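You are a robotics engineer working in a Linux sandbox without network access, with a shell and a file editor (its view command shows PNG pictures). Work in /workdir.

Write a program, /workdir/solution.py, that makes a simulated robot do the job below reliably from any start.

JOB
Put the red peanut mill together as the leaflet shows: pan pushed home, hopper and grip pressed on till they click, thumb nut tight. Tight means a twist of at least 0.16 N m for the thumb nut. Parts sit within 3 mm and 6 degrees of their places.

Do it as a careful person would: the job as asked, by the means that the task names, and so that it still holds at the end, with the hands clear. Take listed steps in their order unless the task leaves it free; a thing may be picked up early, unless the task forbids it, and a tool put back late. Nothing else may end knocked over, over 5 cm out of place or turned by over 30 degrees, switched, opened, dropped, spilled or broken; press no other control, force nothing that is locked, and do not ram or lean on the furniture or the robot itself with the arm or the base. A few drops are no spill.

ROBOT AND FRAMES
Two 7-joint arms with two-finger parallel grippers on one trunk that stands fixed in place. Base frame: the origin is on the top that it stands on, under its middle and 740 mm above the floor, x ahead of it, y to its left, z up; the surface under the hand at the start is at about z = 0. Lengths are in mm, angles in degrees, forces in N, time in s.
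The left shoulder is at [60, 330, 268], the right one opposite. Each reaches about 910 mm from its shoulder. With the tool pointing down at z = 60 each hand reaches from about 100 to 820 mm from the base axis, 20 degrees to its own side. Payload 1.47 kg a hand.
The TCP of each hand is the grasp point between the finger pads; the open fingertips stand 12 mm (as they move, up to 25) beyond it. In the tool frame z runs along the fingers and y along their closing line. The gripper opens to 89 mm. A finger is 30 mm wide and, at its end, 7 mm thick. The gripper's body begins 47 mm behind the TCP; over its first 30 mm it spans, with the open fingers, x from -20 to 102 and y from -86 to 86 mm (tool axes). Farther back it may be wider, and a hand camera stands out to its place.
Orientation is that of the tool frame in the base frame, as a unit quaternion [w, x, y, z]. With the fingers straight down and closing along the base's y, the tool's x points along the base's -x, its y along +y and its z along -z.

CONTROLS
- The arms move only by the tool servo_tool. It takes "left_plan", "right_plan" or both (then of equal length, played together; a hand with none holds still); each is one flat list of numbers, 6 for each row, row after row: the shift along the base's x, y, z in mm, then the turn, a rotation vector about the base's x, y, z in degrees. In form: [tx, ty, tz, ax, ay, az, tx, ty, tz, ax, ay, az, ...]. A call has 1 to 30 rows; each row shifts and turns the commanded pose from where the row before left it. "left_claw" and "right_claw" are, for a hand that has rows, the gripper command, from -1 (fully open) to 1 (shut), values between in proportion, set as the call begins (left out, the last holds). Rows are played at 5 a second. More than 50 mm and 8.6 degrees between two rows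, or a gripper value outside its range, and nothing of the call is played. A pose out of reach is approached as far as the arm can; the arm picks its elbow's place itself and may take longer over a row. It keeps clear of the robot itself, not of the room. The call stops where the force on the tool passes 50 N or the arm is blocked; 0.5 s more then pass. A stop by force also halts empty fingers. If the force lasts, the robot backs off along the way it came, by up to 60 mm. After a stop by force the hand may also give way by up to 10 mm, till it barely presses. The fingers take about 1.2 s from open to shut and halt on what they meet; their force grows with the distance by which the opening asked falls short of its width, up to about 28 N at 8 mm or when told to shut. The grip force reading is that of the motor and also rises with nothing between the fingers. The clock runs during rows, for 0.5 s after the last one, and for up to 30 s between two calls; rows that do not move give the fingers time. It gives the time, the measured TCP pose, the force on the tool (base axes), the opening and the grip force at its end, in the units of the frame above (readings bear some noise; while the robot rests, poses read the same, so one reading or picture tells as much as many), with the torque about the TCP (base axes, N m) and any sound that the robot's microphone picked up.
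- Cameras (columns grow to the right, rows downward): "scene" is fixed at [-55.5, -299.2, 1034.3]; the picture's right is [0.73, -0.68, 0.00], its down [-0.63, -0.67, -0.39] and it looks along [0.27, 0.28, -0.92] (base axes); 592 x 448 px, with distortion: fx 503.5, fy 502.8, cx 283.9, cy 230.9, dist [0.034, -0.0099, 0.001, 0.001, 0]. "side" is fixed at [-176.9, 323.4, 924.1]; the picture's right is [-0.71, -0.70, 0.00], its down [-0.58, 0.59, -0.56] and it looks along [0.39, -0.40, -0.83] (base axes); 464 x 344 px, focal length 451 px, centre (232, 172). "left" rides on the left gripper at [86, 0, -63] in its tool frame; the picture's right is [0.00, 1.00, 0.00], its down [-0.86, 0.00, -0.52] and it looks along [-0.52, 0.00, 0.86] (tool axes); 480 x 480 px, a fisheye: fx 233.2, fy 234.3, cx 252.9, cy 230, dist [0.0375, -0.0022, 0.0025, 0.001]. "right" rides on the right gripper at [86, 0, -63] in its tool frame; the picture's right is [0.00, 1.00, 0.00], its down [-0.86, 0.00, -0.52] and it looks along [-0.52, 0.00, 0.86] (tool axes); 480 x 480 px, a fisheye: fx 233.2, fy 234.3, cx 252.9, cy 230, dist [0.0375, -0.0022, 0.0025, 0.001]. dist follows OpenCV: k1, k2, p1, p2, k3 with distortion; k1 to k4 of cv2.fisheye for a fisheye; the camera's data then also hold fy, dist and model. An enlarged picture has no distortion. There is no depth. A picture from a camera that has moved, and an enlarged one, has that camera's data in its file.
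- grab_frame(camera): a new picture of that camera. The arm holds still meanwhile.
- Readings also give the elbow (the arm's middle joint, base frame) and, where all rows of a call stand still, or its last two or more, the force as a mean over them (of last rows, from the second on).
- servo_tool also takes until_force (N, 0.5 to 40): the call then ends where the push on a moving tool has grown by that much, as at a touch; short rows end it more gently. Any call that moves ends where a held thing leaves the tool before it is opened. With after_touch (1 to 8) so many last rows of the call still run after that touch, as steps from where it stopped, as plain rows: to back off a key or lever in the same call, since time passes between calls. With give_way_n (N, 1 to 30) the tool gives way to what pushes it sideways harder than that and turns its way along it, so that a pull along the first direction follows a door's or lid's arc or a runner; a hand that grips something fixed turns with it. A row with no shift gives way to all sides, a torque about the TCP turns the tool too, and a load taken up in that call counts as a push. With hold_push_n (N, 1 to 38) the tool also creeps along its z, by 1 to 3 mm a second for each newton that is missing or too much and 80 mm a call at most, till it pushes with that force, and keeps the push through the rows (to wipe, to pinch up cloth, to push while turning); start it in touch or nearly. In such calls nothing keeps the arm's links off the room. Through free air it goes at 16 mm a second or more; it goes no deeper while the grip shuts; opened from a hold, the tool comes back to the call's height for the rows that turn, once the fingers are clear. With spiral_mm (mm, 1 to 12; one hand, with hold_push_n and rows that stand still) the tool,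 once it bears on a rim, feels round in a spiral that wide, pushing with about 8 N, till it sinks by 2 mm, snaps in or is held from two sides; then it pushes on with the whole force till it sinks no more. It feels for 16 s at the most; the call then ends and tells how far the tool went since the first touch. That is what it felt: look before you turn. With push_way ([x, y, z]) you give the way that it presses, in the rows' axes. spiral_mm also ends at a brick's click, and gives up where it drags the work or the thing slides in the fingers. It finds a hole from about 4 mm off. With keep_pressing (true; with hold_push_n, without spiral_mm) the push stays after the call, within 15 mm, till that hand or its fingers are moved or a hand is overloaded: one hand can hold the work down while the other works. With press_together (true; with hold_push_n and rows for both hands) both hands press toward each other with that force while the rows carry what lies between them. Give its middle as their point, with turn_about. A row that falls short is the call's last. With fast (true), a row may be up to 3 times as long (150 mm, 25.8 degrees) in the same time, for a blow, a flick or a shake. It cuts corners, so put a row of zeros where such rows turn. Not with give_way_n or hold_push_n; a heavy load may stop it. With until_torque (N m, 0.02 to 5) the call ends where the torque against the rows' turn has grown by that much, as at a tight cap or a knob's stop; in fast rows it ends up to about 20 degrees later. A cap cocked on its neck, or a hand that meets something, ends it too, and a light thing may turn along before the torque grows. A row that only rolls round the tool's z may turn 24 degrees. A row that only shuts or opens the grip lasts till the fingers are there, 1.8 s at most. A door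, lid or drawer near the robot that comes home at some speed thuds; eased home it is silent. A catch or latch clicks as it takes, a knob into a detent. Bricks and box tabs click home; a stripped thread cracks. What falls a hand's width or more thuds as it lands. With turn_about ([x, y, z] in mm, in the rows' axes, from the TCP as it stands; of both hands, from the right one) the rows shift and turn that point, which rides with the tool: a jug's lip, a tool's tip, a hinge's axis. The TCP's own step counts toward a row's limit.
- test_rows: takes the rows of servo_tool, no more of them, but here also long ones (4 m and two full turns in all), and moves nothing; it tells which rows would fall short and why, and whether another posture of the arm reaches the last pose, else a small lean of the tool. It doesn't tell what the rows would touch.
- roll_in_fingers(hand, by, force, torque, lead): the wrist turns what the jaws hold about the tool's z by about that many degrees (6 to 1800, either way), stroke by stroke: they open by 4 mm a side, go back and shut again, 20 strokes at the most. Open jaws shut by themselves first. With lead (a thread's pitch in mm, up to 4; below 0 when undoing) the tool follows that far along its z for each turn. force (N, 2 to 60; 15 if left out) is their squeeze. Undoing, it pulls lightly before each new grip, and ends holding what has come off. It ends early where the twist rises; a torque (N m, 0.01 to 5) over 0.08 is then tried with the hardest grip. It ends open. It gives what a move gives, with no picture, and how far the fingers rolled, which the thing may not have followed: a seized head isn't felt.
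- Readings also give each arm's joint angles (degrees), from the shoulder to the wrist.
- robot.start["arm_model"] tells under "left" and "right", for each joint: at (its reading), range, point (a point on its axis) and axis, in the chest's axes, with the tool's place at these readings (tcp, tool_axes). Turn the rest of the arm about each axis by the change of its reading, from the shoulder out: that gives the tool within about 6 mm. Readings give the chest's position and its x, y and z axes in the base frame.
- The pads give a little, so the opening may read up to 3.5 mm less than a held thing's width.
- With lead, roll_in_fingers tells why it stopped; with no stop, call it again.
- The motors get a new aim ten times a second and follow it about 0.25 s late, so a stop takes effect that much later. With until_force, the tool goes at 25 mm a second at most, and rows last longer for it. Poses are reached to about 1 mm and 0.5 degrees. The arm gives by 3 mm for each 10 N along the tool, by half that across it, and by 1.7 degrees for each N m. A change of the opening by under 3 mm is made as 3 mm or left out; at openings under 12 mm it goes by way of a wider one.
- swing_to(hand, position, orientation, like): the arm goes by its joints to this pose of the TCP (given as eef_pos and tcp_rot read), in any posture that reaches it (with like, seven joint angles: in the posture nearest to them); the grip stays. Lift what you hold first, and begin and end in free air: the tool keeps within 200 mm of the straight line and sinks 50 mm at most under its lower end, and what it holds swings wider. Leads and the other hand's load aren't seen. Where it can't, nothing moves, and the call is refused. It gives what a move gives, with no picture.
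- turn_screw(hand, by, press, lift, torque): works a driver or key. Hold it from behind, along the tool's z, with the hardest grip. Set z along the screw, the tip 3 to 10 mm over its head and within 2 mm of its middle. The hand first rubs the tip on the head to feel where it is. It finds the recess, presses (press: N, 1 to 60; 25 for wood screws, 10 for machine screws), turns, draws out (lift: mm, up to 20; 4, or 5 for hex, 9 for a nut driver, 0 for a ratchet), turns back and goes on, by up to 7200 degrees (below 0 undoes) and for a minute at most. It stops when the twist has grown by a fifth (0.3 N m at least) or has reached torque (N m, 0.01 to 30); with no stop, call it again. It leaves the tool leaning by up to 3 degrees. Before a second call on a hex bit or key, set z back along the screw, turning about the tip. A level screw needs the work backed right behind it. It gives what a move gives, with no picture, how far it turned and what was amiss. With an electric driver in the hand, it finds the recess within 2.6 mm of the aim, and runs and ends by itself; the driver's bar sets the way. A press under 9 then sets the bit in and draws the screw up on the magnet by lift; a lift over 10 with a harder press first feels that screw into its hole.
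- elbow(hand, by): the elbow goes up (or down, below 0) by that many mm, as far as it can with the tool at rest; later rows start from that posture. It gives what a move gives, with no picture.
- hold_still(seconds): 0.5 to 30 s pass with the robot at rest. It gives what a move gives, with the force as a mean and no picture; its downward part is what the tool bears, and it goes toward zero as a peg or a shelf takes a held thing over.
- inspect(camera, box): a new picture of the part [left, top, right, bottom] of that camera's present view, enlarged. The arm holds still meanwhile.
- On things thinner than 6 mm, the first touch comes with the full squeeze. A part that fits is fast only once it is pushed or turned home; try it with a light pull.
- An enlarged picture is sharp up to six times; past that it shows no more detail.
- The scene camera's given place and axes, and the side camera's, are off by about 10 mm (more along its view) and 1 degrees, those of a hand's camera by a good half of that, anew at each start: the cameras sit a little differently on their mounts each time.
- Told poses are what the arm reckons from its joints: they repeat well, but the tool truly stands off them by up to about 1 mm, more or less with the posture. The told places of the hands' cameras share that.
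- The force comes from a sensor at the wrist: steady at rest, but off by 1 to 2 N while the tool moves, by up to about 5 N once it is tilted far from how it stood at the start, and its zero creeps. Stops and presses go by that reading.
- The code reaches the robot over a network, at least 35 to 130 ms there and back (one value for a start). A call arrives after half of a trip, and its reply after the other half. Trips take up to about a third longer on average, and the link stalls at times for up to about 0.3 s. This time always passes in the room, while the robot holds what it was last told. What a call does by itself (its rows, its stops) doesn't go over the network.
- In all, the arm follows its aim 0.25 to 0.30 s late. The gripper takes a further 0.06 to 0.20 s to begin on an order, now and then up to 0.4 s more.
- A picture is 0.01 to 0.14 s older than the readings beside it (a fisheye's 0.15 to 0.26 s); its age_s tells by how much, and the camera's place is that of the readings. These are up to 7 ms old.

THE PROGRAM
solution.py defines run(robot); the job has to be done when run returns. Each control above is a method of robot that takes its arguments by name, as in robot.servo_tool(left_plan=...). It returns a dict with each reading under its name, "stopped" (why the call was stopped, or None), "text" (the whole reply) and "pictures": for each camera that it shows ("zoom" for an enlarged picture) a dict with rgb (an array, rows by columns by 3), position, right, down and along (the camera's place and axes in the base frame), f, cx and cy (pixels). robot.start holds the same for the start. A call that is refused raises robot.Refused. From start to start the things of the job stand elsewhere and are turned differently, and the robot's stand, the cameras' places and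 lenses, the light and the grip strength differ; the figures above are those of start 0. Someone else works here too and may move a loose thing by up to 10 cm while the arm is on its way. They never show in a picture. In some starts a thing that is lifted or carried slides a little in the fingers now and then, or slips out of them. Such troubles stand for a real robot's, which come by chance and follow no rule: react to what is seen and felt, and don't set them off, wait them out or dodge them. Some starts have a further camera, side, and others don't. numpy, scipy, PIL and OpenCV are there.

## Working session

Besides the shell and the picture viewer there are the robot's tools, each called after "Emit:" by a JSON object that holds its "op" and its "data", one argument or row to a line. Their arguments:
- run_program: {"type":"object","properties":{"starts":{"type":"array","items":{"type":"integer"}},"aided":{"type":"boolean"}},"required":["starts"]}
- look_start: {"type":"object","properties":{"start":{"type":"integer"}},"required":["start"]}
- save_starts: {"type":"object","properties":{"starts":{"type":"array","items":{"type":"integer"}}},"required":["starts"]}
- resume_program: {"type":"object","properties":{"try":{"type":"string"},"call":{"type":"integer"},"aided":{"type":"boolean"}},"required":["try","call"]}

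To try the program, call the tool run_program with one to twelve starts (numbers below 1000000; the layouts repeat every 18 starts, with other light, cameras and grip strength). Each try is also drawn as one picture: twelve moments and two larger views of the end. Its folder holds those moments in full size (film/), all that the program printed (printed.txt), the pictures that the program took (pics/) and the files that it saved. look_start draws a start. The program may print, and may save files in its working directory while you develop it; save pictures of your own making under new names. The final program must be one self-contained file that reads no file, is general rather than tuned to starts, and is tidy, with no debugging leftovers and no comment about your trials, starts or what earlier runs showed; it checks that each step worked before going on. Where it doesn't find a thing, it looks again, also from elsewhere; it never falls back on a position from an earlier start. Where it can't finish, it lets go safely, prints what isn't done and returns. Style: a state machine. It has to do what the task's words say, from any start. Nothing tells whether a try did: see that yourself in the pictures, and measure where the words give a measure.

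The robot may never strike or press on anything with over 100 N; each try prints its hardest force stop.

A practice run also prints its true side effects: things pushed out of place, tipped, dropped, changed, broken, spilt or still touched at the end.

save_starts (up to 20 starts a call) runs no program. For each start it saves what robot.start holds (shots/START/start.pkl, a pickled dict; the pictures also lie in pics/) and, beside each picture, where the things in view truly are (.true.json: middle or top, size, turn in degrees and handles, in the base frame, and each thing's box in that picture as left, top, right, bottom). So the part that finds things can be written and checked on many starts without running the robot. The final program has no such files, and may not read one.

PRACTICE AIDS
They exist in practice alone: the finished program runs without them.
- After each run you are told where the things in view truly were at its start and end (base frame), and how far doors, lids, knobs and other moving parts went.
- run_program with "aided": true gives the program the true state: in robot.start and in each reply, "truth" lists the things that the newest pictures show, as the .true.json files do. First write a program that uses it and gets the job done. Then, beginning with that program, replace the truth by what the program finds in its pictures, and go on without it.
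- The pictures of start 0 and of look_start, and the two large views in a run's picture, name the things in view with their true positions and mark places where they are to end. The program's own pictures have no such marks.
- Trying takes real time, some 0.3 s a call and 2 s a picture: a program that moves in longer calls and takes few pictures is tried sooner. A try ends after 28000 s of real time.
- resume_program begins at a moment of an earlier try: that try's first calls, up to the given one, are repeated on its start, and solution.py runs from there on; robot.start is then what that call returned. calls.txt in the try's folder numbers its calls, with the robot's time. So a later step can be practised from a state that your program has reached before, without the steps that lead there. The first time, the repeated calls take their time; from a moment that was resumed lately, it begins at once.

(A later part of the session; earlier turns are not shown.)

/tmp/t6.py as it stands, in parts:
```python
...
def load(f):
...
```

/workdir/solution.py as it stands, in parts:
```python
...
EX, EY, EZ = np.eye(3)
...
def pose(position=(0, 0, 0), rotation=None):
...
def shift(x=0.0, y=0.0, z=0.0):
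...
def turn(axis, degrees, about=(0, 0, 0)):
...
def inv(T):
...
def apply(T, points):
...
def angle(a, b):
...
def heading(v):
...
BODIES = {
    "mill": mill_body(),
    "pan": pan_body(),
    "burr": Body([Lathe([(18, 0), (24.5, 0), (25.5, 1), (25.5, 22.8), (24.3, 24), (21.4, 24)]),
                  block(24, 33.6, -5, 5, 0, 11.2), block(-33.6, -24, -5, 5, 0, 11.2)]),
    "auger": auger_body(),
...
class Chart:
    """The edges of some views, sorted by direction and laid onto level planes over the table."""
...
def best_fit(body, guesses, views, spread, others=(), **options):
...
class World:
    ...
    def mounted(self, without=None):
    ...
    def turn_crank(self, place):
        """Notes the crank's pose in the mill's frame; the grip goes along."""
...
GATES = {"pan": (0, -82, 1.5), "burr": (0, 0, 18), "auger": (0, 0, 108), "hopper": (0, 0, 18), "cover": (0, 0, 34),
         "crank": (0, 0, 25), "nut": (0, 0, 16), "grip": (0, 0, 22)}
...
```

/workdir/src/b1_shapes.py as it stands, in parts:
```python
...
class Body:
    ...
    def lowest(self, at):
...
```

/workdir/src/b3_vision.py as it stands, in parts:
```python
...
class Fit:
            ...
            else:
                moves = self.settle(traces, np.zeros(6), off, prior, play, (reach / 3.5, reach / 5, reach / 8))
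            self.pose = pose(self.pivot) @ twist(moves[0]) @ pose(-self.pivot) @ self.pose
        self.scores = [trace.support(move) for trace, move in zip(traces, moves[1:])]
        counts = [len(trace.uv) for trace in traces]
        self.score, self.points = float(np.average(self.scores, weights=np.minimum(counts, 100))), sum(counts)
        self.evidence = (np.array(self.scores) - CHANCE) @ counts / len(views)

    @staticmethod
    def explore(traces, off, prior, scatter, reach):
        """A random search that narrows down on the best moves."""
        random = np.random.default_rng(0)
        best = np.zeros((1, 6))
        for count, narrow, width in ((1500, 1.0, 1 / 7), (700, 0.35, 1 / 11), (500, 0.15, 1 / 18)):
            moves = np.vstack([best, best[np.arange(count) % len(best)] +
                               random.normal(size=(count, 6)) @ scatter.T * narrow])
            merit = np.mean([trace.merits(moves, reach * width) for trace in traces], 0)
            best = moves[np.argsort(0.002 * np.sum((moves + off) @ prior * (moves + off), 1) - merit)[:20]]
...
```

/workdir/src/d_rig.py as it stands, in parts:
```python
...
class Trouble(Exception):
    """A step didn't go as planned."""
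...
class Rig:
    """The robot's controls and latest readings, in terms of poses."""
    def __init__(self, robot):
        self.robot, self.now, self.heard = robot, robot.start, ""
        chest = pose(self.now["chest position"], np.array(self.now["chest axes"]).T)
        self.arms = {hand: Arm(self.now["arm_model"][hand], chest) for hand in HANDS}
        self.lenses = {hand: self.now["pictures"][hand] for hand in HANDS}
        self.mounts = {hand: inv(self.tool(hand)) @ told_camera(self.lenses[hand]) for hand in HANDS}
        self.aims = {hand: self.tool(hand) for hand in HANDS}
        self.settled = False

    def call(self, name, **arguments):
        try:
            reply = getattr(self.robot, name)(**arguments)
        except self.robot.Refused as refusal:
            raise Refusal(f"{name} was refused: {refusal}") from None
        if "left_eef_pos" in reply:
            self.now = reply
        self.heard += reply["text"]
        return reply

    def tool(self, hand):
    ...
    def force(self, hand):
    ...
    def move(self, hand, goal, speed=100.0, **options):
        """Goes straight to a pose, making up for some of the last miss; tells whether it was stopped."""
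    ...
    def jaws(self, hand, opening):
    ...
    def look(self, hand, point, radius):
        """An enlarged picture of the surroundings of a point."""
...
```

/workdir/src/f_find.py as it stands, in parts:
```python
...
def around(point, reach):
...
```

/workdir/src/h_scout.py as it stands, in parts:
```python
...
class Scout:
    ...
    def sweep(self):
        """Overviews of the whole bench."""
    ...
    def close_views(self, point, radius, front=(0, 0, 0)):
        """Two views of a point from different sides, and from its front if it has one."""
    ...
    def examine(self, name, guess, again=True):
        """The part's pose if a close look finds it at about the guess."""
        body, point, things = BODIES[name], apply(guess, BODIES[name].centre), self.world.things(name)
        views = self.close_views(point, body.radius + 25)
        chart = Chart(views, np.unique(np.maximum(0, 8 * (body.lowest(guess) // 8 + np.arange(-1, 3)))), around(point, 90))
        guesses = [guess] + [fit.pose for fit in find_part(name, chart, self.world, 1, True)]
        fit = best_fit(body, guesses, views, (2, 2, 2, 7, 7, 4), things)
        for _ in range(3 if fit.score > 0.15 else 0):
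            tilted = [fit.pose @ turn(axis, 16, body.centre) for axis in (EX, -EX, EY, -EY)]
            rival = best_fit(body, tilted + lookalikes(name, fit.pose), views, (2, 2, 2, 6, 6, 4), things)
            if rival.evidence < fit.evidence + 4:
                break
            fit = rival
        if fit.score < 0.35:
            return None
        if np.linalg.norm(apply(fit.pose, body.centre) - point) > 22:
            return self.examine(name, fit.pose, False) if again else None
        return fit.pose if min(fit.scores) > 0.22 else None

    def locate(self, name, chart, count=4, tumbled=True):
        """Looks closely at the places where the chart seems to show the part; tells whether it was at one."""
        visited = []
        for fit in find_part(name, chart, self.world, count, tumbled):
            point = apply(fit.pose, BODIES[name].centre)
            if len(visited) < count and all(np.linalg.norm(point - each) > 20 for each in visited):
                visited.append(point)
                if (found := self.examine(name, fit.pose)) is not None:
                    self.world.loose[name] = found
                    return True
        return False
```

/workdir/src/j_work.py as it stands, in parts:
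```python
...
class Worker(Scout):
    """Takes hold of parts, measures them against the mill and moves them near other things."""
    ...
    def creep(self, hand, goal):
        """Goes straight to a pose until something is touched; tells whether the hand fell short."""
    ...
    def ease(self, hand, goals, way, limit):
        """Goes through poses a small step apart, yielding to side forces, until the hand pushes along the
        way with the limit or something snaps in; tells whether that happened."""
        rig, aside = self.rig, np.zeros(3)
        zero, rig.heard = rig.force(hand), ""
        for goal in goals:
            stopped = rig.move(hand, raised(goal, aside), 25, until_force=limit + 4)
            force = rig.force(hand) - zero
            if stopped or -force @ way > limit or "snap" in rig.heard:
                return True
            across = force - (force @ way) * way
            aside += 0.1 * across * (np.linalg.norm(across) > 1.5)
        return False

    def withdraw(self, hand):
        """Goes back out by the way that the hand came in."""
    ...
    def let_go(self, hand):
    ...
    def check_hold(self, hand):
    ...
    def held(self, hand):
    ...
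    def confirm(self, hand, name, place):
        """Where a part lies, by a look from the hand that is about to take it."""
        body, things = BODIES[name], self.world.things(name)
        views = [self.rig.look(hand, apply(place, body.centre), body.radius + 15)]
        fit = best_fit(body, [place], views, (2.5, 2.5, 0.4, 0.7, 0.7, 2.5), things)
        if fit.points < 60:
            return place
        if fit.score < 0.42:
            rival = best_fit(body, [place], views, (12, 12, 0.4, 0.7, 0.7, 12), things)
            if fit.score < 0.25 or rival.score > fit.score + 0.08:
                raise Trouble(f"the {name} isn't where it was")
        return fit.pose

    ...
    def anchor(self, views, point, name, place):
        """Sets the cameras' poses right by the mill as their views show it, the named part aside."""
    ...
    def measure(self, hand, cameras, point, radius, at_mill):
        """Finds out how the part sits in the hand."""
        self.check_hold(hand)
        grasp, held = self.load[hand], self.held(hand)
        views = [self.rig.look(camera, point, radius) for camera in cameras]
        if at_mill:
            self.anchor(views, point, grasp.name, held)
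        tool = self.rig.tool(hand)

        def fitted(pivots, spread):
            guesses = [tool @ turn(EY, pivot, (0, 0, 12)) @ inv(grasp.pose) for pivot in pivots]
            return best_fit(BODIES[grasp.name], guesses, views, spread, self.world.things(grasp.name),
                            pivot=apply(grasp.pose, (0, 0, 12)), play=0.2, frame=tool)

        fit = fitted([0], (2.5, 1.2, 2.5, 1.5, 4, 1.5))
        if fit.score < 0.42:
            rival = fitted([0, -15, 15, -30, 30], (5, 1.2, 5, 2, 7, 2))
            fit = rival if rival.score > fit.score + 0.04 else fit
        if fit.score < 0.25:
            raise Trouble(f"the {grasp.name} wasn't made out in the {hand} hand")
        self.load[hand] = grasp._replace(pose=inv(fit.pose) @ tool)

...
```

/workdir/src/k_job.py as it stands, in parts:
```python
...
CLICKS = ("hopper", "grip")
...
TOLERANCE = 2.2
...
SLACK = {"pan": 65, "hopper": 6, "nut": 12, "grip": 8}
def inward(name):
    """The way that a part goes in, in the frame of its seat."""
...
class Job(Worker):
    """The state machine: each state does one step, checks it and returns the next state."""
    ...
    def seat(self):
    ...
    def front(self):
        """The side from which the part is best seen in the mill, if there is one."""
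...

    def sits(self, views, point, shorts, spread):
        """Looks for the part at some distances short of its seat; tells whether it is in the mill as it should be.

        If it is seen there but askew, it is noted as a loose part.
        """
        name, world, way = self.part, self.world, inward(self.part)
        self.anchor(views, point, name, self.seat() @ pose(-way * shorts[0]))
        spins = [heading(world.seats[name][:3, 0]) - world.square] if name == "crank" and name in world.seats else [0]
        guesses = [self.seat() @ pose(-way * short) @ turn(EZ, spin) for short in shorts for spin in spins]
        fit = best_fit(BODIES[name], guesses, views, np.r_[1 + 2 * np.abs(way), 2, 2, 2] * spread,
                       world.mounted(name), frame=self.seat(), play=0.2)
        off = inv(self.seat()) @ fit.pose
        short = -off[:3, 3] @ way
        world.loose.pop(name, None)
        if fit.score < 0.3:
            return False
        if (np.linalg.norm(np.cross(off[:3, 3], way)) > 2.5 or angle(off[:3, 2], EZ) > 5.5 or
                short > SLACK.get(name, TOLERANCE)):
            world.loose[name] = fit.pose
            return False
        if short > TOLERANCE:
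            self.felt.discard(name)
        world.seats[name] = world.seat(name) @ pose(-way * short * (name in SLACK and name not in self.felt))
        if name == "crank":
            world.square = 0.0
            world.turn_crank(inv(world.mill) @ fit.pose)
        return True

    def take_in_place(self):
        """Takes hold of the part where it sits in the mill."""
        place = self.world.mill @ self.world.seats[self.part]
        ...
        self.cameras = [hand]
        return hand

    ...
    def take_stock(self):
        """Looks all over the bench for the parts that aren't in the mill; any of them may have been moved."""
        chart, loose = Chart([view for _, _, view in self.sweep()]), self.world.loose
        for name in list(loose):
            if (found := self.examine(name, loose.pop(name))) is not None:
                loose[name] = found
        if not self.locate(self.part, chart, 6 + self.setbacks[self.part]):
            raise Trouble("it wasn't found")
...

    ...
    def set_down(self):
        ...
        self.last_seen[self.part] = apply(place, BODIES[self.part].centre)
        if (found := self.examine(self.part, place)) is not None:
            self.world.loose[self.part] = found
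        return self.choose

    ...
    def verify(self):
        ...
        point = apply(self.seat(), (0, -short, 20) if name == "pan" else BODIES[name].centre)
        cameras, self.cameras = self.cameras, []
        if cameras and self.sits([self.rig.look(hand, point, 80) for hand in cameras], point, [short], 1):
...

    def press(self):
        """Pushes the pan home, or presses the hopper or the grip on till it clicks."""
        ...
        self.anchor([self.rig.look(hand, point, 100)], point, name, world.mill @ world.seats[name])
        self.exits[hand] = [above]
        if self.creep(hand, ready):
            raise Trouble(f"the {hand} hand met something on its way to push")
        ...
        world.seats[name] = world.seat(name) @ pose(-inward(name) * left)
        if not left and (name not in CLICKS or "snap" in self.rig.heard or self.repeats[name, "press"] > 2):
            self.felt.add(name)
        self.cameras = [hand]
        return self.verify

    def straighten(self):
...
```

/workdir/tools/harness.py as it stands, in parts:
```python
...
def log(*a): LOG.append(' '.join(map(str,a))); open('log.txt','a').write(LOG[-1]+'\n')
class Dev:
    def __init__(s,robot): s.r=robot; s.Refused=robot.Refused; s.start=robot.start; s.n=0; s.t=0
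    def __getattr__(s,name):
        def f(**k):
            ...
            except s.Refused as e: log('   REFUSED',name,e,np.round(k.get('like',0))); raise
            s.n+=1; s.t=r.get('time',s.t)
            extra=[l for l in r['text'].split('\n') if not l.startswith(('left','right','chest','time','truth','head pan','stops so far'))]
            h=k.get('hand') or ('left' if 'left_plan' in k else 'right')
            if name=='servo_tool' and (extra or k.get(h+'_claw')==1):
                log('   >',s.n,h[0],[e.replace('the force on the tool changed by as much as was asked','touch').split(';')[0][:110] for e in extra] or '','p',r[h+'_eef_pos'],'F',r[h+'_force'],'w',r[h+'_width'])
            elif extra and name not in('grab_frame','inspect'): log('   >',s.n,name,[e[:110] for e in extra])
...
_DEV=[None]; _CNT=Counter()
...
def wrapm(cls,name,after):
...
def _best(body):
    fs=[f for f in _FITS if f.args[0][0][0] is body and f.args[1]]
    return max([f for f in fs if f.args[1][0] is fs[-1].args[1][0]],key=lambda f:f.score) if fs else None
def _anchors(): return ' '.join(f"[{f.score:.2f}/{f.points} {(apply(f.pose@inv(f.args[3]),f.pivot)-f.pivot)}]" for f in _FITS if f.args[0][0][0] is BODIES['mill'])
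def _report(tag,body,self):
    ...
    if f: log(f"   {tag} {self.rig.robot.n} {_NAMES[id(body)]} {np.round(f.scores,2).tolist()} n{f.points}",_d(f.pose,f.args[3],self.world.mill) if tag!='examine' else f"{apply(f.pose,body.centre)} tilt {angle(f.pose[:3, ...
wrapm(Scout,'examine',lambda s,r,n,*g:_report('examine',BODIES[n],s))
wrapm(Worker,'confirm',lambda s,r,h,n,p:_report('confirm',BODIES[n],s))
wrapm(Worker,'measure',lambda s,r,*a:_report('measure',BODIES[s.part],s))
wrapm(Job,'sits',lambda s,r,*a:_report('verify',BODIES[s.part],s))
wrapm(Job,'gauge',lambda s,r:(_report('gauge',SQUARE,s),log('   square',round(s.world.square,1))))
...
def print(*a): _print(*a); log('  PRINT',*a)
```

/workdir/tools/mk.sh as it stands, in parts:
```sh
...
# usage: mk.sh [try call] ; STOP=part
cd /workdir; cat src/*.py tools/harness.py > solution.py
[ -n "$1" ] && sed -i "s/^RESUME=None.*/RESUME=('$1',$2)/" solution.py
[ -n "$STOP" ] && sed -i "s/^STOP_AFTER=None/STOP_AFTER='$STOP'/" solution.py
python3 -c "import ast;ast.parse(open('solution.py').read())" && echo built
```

```bash
cd /workdir; python3 - <<'EOF'
def sub(p,a,b):
    s=open(p).read(); assert s.count(a)==1,(p,a,s.count(a)); open(p,'w').write(s.replace(a,b))
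def between(p,a,b,new):
    s=open(p).read(); i=s.index(a); j=s.index(b,i) if b else len(s); open(p,'w').write(s[:i]+new+s[j:])
sub('src/b3_vision.py','''    @staticmethod
    def explore(''','''    def beats(self, rival, margin):
        """Whether this fit has more evidence than another, by a margin for each edge point."""
        return self.evidence > rival.evidence + margin * rival.points / len(rival.scores)

    @staticmethod
    def explore(''')
sub('src/h_scout.py','if rival.evidence < fit.evidence + 4:','if not rival.beats(fit, 0.015):')
sub('src/h_scout.py','''        chart = Chart(views, np.unique(np.maximum(0, 8 * (body.lowest(guess) // 8 + np.arange(-1, 3)))), around(point, 90))
''','''        heights = body.lowest(guess) // 8 * 8 + np.array([-8, 0, 8, 16])
        chart = Chart(views, heights[heights >= 0], around(point, 90))
''')
sub('src/h_scout.py','''        """The part's pose if a close look finds it at about the guess."""
''','''        """Notes where a loose part lies if a close look finds it near the guess; tells whether it did."""
        self.world.loose.pop(name, None)
''')
sub('src/h_scout.py','''        if fit.score < 0.35:
            return None
        if np.linalg.norm(apply(fit.pose, body.centre) - point) > 22:
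            return self.examine(name, fit.pose, False) if again else None
        return fit.pose if min(fit.scores) > 0.22 else None
''','''        if fit.score > 0.35 and np.linalg.norm(apply(fit.pose, body.centre) - point) > 22:
            return again and self.examine(name, fit.pose, False)
        if fit.score > 0.35 and min(fit.scores) > 0.22:
            self.world.loose[name] = fit.pose
        return name in self.world.loose
''')
sub('src/h_scout.py','''                if (found := self.examine(name, fit.pose)) is not None:
                    self.world.loose[name] = found
                    return True''','''                if self.examine(name, fit.pose):
                    return True''')
sub('src/d_rig.py','self.robot, self.now, self.heard = robot, robot.start, ""','self.robot, self.now, self.snaps = robot, robot.start, 0')
sub('src/d_rig.py','self.heard += reply["text"]','self.snaps += "snap" in reply["text"]')
sub('src/j_work.py','zero, rig.heard = rig.force(hand), ""','zero, snaps = rig.force(hand), rig.snaps')
sub('src/j_work.py','or "snap" in rig.heard:','or rig.snaps > snaps:')
sub('src/j_work.py','if fit.score < 0.25 or rival.score > fit.score + 0.08:','if fit.score < 0.25 or rival.beats(fit, 0.08):')
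sub('src/j_work.py','fit = rival if rival.score > fit.score + 0.04 else fit','fit = rival if rival.beats(fit, 0.04) else fit')
sub('src/k_job.py','''        chart, loose = Chart([view for _, _, view in self.sweep()]), self.world.loose
        for name in list(loose):
            if (found := self.examine(name, loose.pop(name))) is not None:
                loose[name] = found
''','''        chart = Chart([view for _, _, view in self.sweep()])
        for name, place in list(self.world.loose.items()):
            self.examine(name, place)
''')
sub('src/k_job.py','''        if (found := self.examine(self.part, place)) is not None:
            self.world.loose[self.part] = found
''','''        self.examine(self.part, place)
''')
between('src/k_job.py','    def sits(self','    def take_in_place','''    def fit_in_mill(self, views, point, shorts, spread):
        """Looks for the part at some distances short of its seat."""
        name, world, way = self.part, self.world, inward(self.part)
        self.anchor(views, point, name, self.seat() @ pose(-way * shorts[0]))
        spin = heading(world.seats[name][:3, 0]) - world.square if name == "crank" and name in world.seats else 0
        guesses = [self.seat() @ pose(-way * short) @ turn(EZ, spin) for short in shorts]
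        return best_fit(BODIES[name], guesses, views, np.r_[1 + 2 * np.abs(way), 2, 2, 2] * spread,
                        world.mounted(name), frame=self.seat(), play=0.2)

    def sits(self, fit):
        """Notes how the part sits if the fit shows it in the mill as it should be; tells whether it does."""
        name, world, way = self.part, self.world, inward(self.part)
        off = inv(self.seat()) @ fit.pose
        short, aside = -off[:3, 3] @ way, np.linalg.norm(np.cross(off[:3, 3], way))
        if fit.score < 0.3 or aside > 2.5 or angle(off[:3, 2], EZ) > 5.5 or short > SLACK.get(name, TOLERANCE):
            return False
        if short > TOLERANCE:
            self.felt.discard(name)
        world.seats[name] = world.seat(name) @ pose(-way * short * (name in SLACK and name not in self.felt))
        if name == "crank":
            world.square = 0.0
            world.turn_crank(inv(world.mill) @ fit.pose)
        return True

''')
between('src/k_job.py','        cameras, self.cameras = self.cameras, []','    def press(self)','''        views, self.cameras = [self.rig.look(hand, point, 80) for hand in self.cameras], []
        if views and self.sits(self.fit_in_mill(views, point, [short], 1)):
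            return self.choose
        shorts = [short, *np.arange(0, np.abs(GATES[name]).max(), 9)]
        fit = self.fit_in_mill(self.close_views(point, 90, self.front()), point, shorts, 2.5)
        if not self.sits(fit):
            print(f"The {name} doesn't sit in its place.")
            world.seats.pop(name, None)
            self.last_seen[name] = point
            if fit.score > 0.25:
                self.examine(name, fit.pose)
        return self.choose

''')
sub('src/k_job.py','''        self.exits[hand] = [above]
        if self.creep(hand, ready):''','''        self.exits[hand], snaps = [above], self.rig.snaps
        if self.creep(hand, ready):''')
sub('src/k_job.py','''        if not left and (name not in CLICKS or "snap" in self.rig.heard or self.repeats[name, "press"] > 2):
            self.felt.add(name)
        self.cameras = [hand]
        return self.verify
''','''        if self.rig.snaps > snaps or not (left or name in CLICKS):
            self.felt.add(name)
        elif name in CLICKS and self.repeats[name, "press"] % 2 == 0:
            return self.tug
        self.cameras = [hand]
        return self.verify

    def tug(self):
        """Tries a part that wasn't heard to click with a light pull; if it comes off it is put on anew."""
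        self.hand = hand = self.take_in_place()
        held_fast = self.ease(hand, [shift(z=height) @ self.rig.tool(hand) for height in (1.5, 3, 4.5, 6)], EZ, 4)
        self.check_hold(hand)
        if held_fast:
            self.felt.add(self.part)
            self.let_go(hand)
            return self.verify
        del self.world.seats[self.part]
        self.withdraw(hand)
        return self.carry
''')
# harness
sub('tools/harness.py',"wrapm(Job,'sits',","wrapm(Job,'fit_in_mill',")
sub('tools/harness.py',"wrapm(Scout,'examine',lambda s,r,n,*g:_report('examine',BODIES[n],s))","wrapm(Scout,'examine',lambda s,r,n,*g:(_report('examine',BODIES[n],s),_TRUTH and log('      ->',r,'truth',_TRUTH.get(n))))")
sub('tools/harness.py',"key=lambda f:f.score) if fs","key=lambda f:f.evidence) if fs")
sub('tools/harness.py',"            s.n+=1; s.t=r.get('time',s.t)\n","""            s.n+=1; s.t=r.get('time',s.t)
            tr=r.get('truth')
            for t in (tr.get('things',[]) if isinstance(tr,dict) else tr or []):
                if t['name'] in _TN: _TRUTH[_TN[t['name']]]=(t['centre'],'tilt',t['tilt'],'yaw',t['yaw'],'at',s.n)
""")
sub('tools/harness.py',"class Dev:","""_TRUTH={}; _TN={'peanut mill':'mill','catch pan':'pan','ring burr':'burr','auger':'auger','hopper cover':'cover','crank':'crank','hopper':'hopper','thumb nut':'nut','crank grip':'grip'}
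class Dev:""")
sub('tools/harness.py',"_SKIP=(","""DROPS={}
def _slip(job,phase):
    q=DROPS.get(job.part); hand=job.hand
    if not q or not job.load[hand] or q[0]!=phase and not(q[0]=='tumble' and phase=='lift'): return False
    kind=q.pop(0); rig=job.rig; rng=np.random.default_rng(rig.robot.n)
    if kind=='tumble':
        T=rig.tool(hand); a=max((-1,1),key=lambda s:-(T@turn(EY,50*s))[2,2]+rng.normal()*.3)*rng.uniform(30,65)
        rig.move(hand,T@turn(EY,a))
    log('  ## DROP',kind,job.part,apply(job.held(hand),BODIES[job.part].centre),'tilt',round(angle(job.held(hand)[:3,2],EZ)))
    rig.jaws(hand,job.load[hand].width+10); rig.call('hold_still',seconds=1); rig.jaws(hand,0); return True
def _wrapdrop():
    pick,swing,measure,line_up=Job.pick,Rig.swing,Worker.measure,Job.line_up
    def p(self):
        r=pick(self)
        if _slip(self,'lift'): self.check_hold(self.hand)
        return r
    def sw(self,hand,q):
        r=swing(self,hand,q); job=_DEV[0]
        if job.load[hand] and _slip(job,'swing'): raise Trouble('dropped')
        return r
    def m(self,*a):
        if a[-1]: _slip(self,'entry')
        return measure(self,*a)
    def l(self,*a):
        _slip(self,'gate'); return line_up(self,*a)
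    p.__name__='pick'; Job.pick,Rig.swing,Job.measure,Job.line_up=p,sw,m,l
_wrapdrop()
_SKIP=(""")
sub('tools/mk.sh','python3 -c','''[ -n "$DROPS" ] && sed -i "s/^DROPS={}/DROPS=$DROPS/" solution.py
python3 -c''')
EOF
DROPS="{n:['lift','tumble','entry'] for n in ORDER}" tools/mk.sh; python3 -m pyflakes solution.py 2>&1 | head
```

```text
built
python3.13: No module named pyflakes
```

```bash
cd /workdir && ls && wc -l src/*.py && cat tools/mk.sh && cat tools/harness.py
```

```text
pics
runs
shots
solution.py
src
src_025
src_028
start0
tools
view
   104 src/a_head.py
   161 src/b1_shapes.py
    88 src/b2_models.py
   209 src/b3_vision.py
    95 src/c_arm.py
   109 src/d_rig.py
   159 src/e_space.py
   108 src/f_find.py
    63 src/g1_world.py
    80 src/g2_locate.py
   154 src/h_scout.py
   268 src/i_plan.py
   182 src/j_work.py
   414 src/k_job.py
  2194 total
#!/bin/bash
# usage: mk.sh [try call] ; STOP=part
cd /workdir; cat src/*.py tools/harness.py > solution.py
[ -n "$1" ] && sed -i "s/^RESUME=None.*/RESUME=('$1',$2)/" solution.py
[ -n "$STOP" ] && sed -i "s/^STOP_AFTER=None/STOP_AFTER='$STOP'/" solution.py
[ -n "$DROPS" ] && sed -i "s/^DROPS={}/DROPS=$DROPS/" solution.py
python3 -c "import ast;ast.parse(open('solution.py').read())" && echo built

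# ======== dev harness ========
import pickle,time,sys,os,glob
RESUME=None   # (try, call)
STOP_AFTER=None
np.set_printoptions(precision=1,suppress=True,linewidth=200)
_T0=time.time(); LOG=[]
def log(*a): LOG.append(' '.join(map(str,a))); open('log.txt','a').write(LOG[-1]+'\n')
_TRUTH={}; _TN={'peanut mill':'mill','catch pan':'pan','ring burr':'burr','auger':'auger','hopper cover':'cover','crank':'crank','hopper':'hopper','thumb nut':'nut','crank grip':'grip'}
class Dev:
    def __init__(s,robot): s.r=robot; s.Refused=robot.Refused; s.start=robot.start; s.n=0; s.t=0
    def __getattr__(s,name):
        def f(**k):
            try: r=getattr(s.r,name)(**k)
            except s.Refused as e: log('   REFUSED',name,e,np.round(k.get('like',0))); raise
            s.n+=1; s.t=r.get('time',s.t)
            tr=r.get('truth')
            for t in (tr.get('things',[]) if isinstance(tr,dict) else tr or []):
                if t['name'] in _TN: _TRUTH[_TN[t['name']]]=(t['centre'],'tilt',t['tilt'],'yaw',t['yaw'],'at',s.n)
            extra=[l for l in r['text'].split('\n') if not l.startswith(('left','right','chest','time','truth','head pan','stops so far'))]
            h=k.get('hand') or ('left' if 'left_plan' in k else 'right')
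            if name=='servo_tool' and (extra or k.get(h+'_claw')==1):
                log('   >',s.n,h[0],[e.replace('the force on the tool changed by as much as was asked','touch').split(';')[0][:110] for e in extra] or '','p',r[h+'_eef_pos'],'F',r[h+'_force'],'w',r[h+'_width'])
            elif extra and name not in('grab_frame','inspect'): log('   >',s.n,name,[e[:110] for e in extra])
            if name=='swing_to':
                d=np.abs(np.array(r[k['hand']+'_joint angles'])-k['like']).max()
                if d>12: log('   POSTURE OFF',s.n,np.round(k['like']),r[k['hand']+'_joint angles'])
            return r
        return f
_NAMES={id(b):n for n,b in BODIES.items()}; _NAMES[id(SQUARE)]='square'
_DEV=[None]; _CNT=Counter()
def overlay(tag,fit):
    pieces,views,others,guess=fit.args; ims=[]
    for v in views:
        s=420/v.rgb.shape[1]; im=cv2.resize((255*(v.rgb[:,:,::-1]/255.)**0.8).astype(np.uint8),None,fx=s,fy=s,interpolation=cv2.INTER_AREA)
        sets=[(pieces,fit.pose,others,(0,255,0))]
        if _DEV[0].world.mill is not None and tag not in('examine','confirm'): sets.append((_DEV[0].world.assembly(_DEV[0].part),_DEV[0].world.mill,[(pieces[0][0],fit.pose)],(255,255,0)))
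        for p,T,o,col in sets:
            rows=visible_edges(p,T,v,o,350)
            if len(rows):
                for a,b in (v.project(rows[:,:3])+.5)*s-.5: cv2.circle(im,(int(a*16),int(b*16)),10,col,-1,cv2.LINE_AA,4)
        ims.append(cv2.resize(im,(420,420)))
    n=f"{_DEV[0].rig.robot.n:04d}_{_NAMES[id(pieces[0][0])]}_{tag}"
    if ims: cv2.imwrite(n+'.jpg',np.hstack(ims))
    pickle.dump(dict(views=[(cv2.imencode('.png',v.rgb)[1],v.camera,v.focal,v.middle,[a for b,a in v.screens]) for v in views],pose=fit.pose,guess=guess,others=[(_NAMES[id(b)],a) for b,a in others if id(b) in _NAMES]),open(n+'.pkl','wb'))
_FITS=[]
_init=Fit.__init__
def _fit(self,pieces,guess,views,spread,others=(),*a,**k):
    _init(self,pieces,guess,views,spread,others,*a,**k); self.args=(pieces,views,list(others),guess); _FITS.append(self); del _FITS[:-40]
Fit.__init__=_fit
def _d(a,b,frame=None):
    R=np.eye(3) if frame is None else frame[:3,:3].T
    return f"{R@(a[:3,3]-b[:3,3])} {R@rotvec(a@inv(b))}"
def wrapm(cls,name,after):
    f=getattr(cls,name)
    def g(self,*a,**k):
        _FITS.clear(); r=None
        try: r=f(self,*a,**k); return r
        finally: after(self,r,*a,**k)
    g.__name__=name; setattr(cls,name,g)
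def _best(body):
    fs=[f for f in _FITS if f.args[0][0][0] is body and f.args[1]]
    return max([f for f in fs if f.args[1][0] is fs[-1].args[1][0]],key=lambda f:f.evidence) if fs else None
def _anchors(): return ' '.join(f"[{f.score:.2f}/{f.points} {(apply(f.pose@inv(f.args[3]),f.pivot)-f.pivot)}]" for f in _FITS if f.args[0][0][0] is BODIES['mill'])
def _report(tag,body,self):
    f=_best(body)
    if f: log(f"   {tag} {self.rig.robot.n} {_NAMES[id(body)]} {np.round(f.scores,2).tolist()} n{f.points}",_d(f.pose,f.args[3],self.world.mill) if tag!='examine' else f"{apply(f.pose,body.centre)} tilt {angle(f.pose[:3,2],EZ):.0f} yaw {heading(f.pose[:3,0]):.0f}",_anchors()); overlay(tag,f)
wrapm(Scout,'examine',lambda s,r,n,*g:(_report('examine',BODIES[n],s),_TRUTH and log('      ->',r,'truth',_TRUTH.get(n))))
wrapm(Worker,'confirm',lambda s,r,h,n,p:_report('confirm',BODIES[n],s))
wrapm(Worker,'measure',lambda s,r,*a:_report('measure',BODIES[s.part],s))
wrapm(Job,'fit_in_mill',lambda s,r,*a:_report('verify',BODIES[s.part],s))
wrapm(Job,'gauge',lambda s,r:(_report('gauge',SQUARE,s),log('   square',round(s.world.square,1))))
def _begun(s,o,*a,**k):
    if o:
        d=o.detail
        if isinstance(d,Grasp):
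            G=d.pose; z=G[:3,2]; yaw=heading(np.cross(G[:3,1],EZ)); d=f"w{d.width:.0f} yaw {yaw:.0f} lean {np.degrees(np.arctan2(z@turn(EZ,yaw)[:3,0],-z[2])):.0f} at {G[:3,3]}"
        elif isinstance(d,np.ndarray): d=f"to {(inv(s.world.mill)@d[2])[:3,3]} tilt {angle(d[2][:3,2],EZ):.0f}"
        log(f"   begin {o.hand} cost {o.cost:.1f} {d} q {o.posture.round().astype(int).tolist()}")
wrapm(Worker,'begin',_begun)
_ease=Worker.ease
def _e(self,hand,goals,way,limit):
    start=goals[-1] if limit<3.5 or limit==8 else goals[min(1,len(goals)-1)]
    rig=self.rig; mv=rig.move; rec=[]; f0=rig.force(hand); R=self.world.mill[:3,:3].T
    def move(*a,**k):
        r=mv(*a,**k); d=rig.tool(hand)[:3,3]-start[:3,3]; F=rig.force(hand)-f0
        rec.append(f"{d@way:.1f}:{np.linalg.norm(np.cross(d,way)):.1f}"+(f"/F{-F@way:.0f},{np.linalg.norm(np.cross(F,way)):.0f}" if np.linalg.norm(F)>1.5 else '')); return r
    rig.move=move
    try: return _ease(self,hand,goals,way,limit)
    finally: del rig.move; log('   ease',rig.robot.n,' '.join(rec))
Worker.ease=_e
_sm=solve_mount
def solve_mount(s,*a):
    r=_sm(s,*a); log('   mount',len(s),[round(f.score,2) for _,f in s],'miss',round(r[2],2)); return r
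def _anch(s,r,views,point,name,place):
    fs=[f for f in _FITS if f.args[0][0][0] is BODIES['crank']]
    if fs and name!='crank': f=fs[-1]; log(f"   crank {np.round(f.scores,2).tolist()} n{f.points}",_d(f.pose,s.world.mill@SEATS['crank'],s.world.mill))
_an=Worker.anchor
def _a2(s,*a):
    try: return _an(s,*a)
    finally: _anch(s,None,*a)
Worker.anchor=_a2
wrapm(Job,'follow_mill',lambda s,r:log('   mill',s.world.mill[:3,3],round(heading(s.world.mill[:3,0]),1),[round(f.score,2) for f in _FITS[-3:]]))
DROPS={}
def _slip(job,phase):
    q=DROPS.get(job.part); hand=job.hand
    if not q or not job.load[hand] or q[0]!=phase and not(q[0]=='tumble' and phase=='lift'): return False
    kind=q.pop(0); rig=job.rig; rng=np.random.default_rng(rig.robot.n)
    if kind=='tumble':
        T=rig.tool(hand); a=max((-1,1),key=lambda s:-(T@turn(EY,50*s))[2,2]+rng.normal()*.3)*rng.uniform(30,65)
        rig.move(hand,T@turn(EY,a))
    log('  ## DROP',kind,job.part,apply(job.held(hand),BODIES[job.part].centre),'tilt',round(angle(job.held(hand)[:3,2],EZ)))
    rig.jaws(hand,job.load[hand].width+10); rig.call('hold_still',seconds=1); rig.jaws(hand,0); return True
def _wrapdrop():
    pick,swing,measure,line_up=Job.pick,Rig.swing,Worker.measure,Job.line_up
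    def p(self):
        r=pick(self)
        if _slip(self,'lift'): self.check_hold(self.hand)
        return r
    def sw(self,hand,q):
        r=swing(self,hand,q); job=_DEV[0]
        if job.load[hand] and _slip(job,'swing'): raise Trouble('dropped')
        return r
    def m(self,*a):
        if a[-1]: _slip(self,'entry')
        return measure(self,*a)
    def l(self,*a):
        _slip(self,'gate'); return line_up(self,*a)
    p.__name__='pick'; Job.pick,Rig.swing,Job.measure,Job.line_up=p,sw,m,l
_wrapdrop()
_SKIP=('rig','world','planner')
def run(robot):
    dev=Dev(robot); state=None
    if RESUME:
        c=pickle.load(open(f'/workdir/runs/{RESUME[0]}/ck_{RESUME[1]:04d}.pkl','rb')); dev.start=c['start']; dev.n=RESUME[1]
    first={k:v for k,v in dev.start.items() if k!='pictures'}; first['pictures']={h:dev.start['pictures'][h] for h in HANDS}
    job=_DEV[0]=Job(dev); state=job.survey
    if RESUME:
        job.rig.now=c['now']; job.rig.mounts,job.rig.aims=c['rig']; job.world.__dict__.update(c['world']); job.__dict__.update(c['job']); state=getattr(job,c['state'])
        job.load={h:Grasp(*g) if g else None for h,g in job.load.items()}
    while state:
        j={k:v for k,v in job.__dict__.items() if k not in _SKIP}; j['load']={h:tuple(g) if g else None for h,g in job.load.items()}
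        if not os.path.exists(f'ck_{dev.n:04d}.pkl'): pickle.dump(dict(start=first,now={k:v for k,v in job.rig.now.items() if k!='pictures'},rig=(job.rig.mounts,job.rig.aims),world=job.world.__dict__,job=j,state=state.__name__),open(f'ck_{dev.n:04d}.pkl','wb'))
        if state.__name__!='choose': log(f"{dev.n} {job.part} {state.__name__} (sim {dev.t:.0f}, real {time.time()-_T0:.0f})")
        before=sum(job.setbacks.values()); state=job.advance(state)
        if sum(job.setbacks.values())>before: log('!! TROUBLE')
        if STOP_AFTER and job.done(STOP_AFTER) and state.__name__=='choose': break
    log('end',dev.n,'sim',dev.t,'real',round(time.time()-_T0),dict(job.setbacks),'mill',job.world.mill[:3,3],round(heading(job.world.mill[:3,0]),1))
_print=print
def print(*a): _print(*a); log('  PRINT',*a)
```

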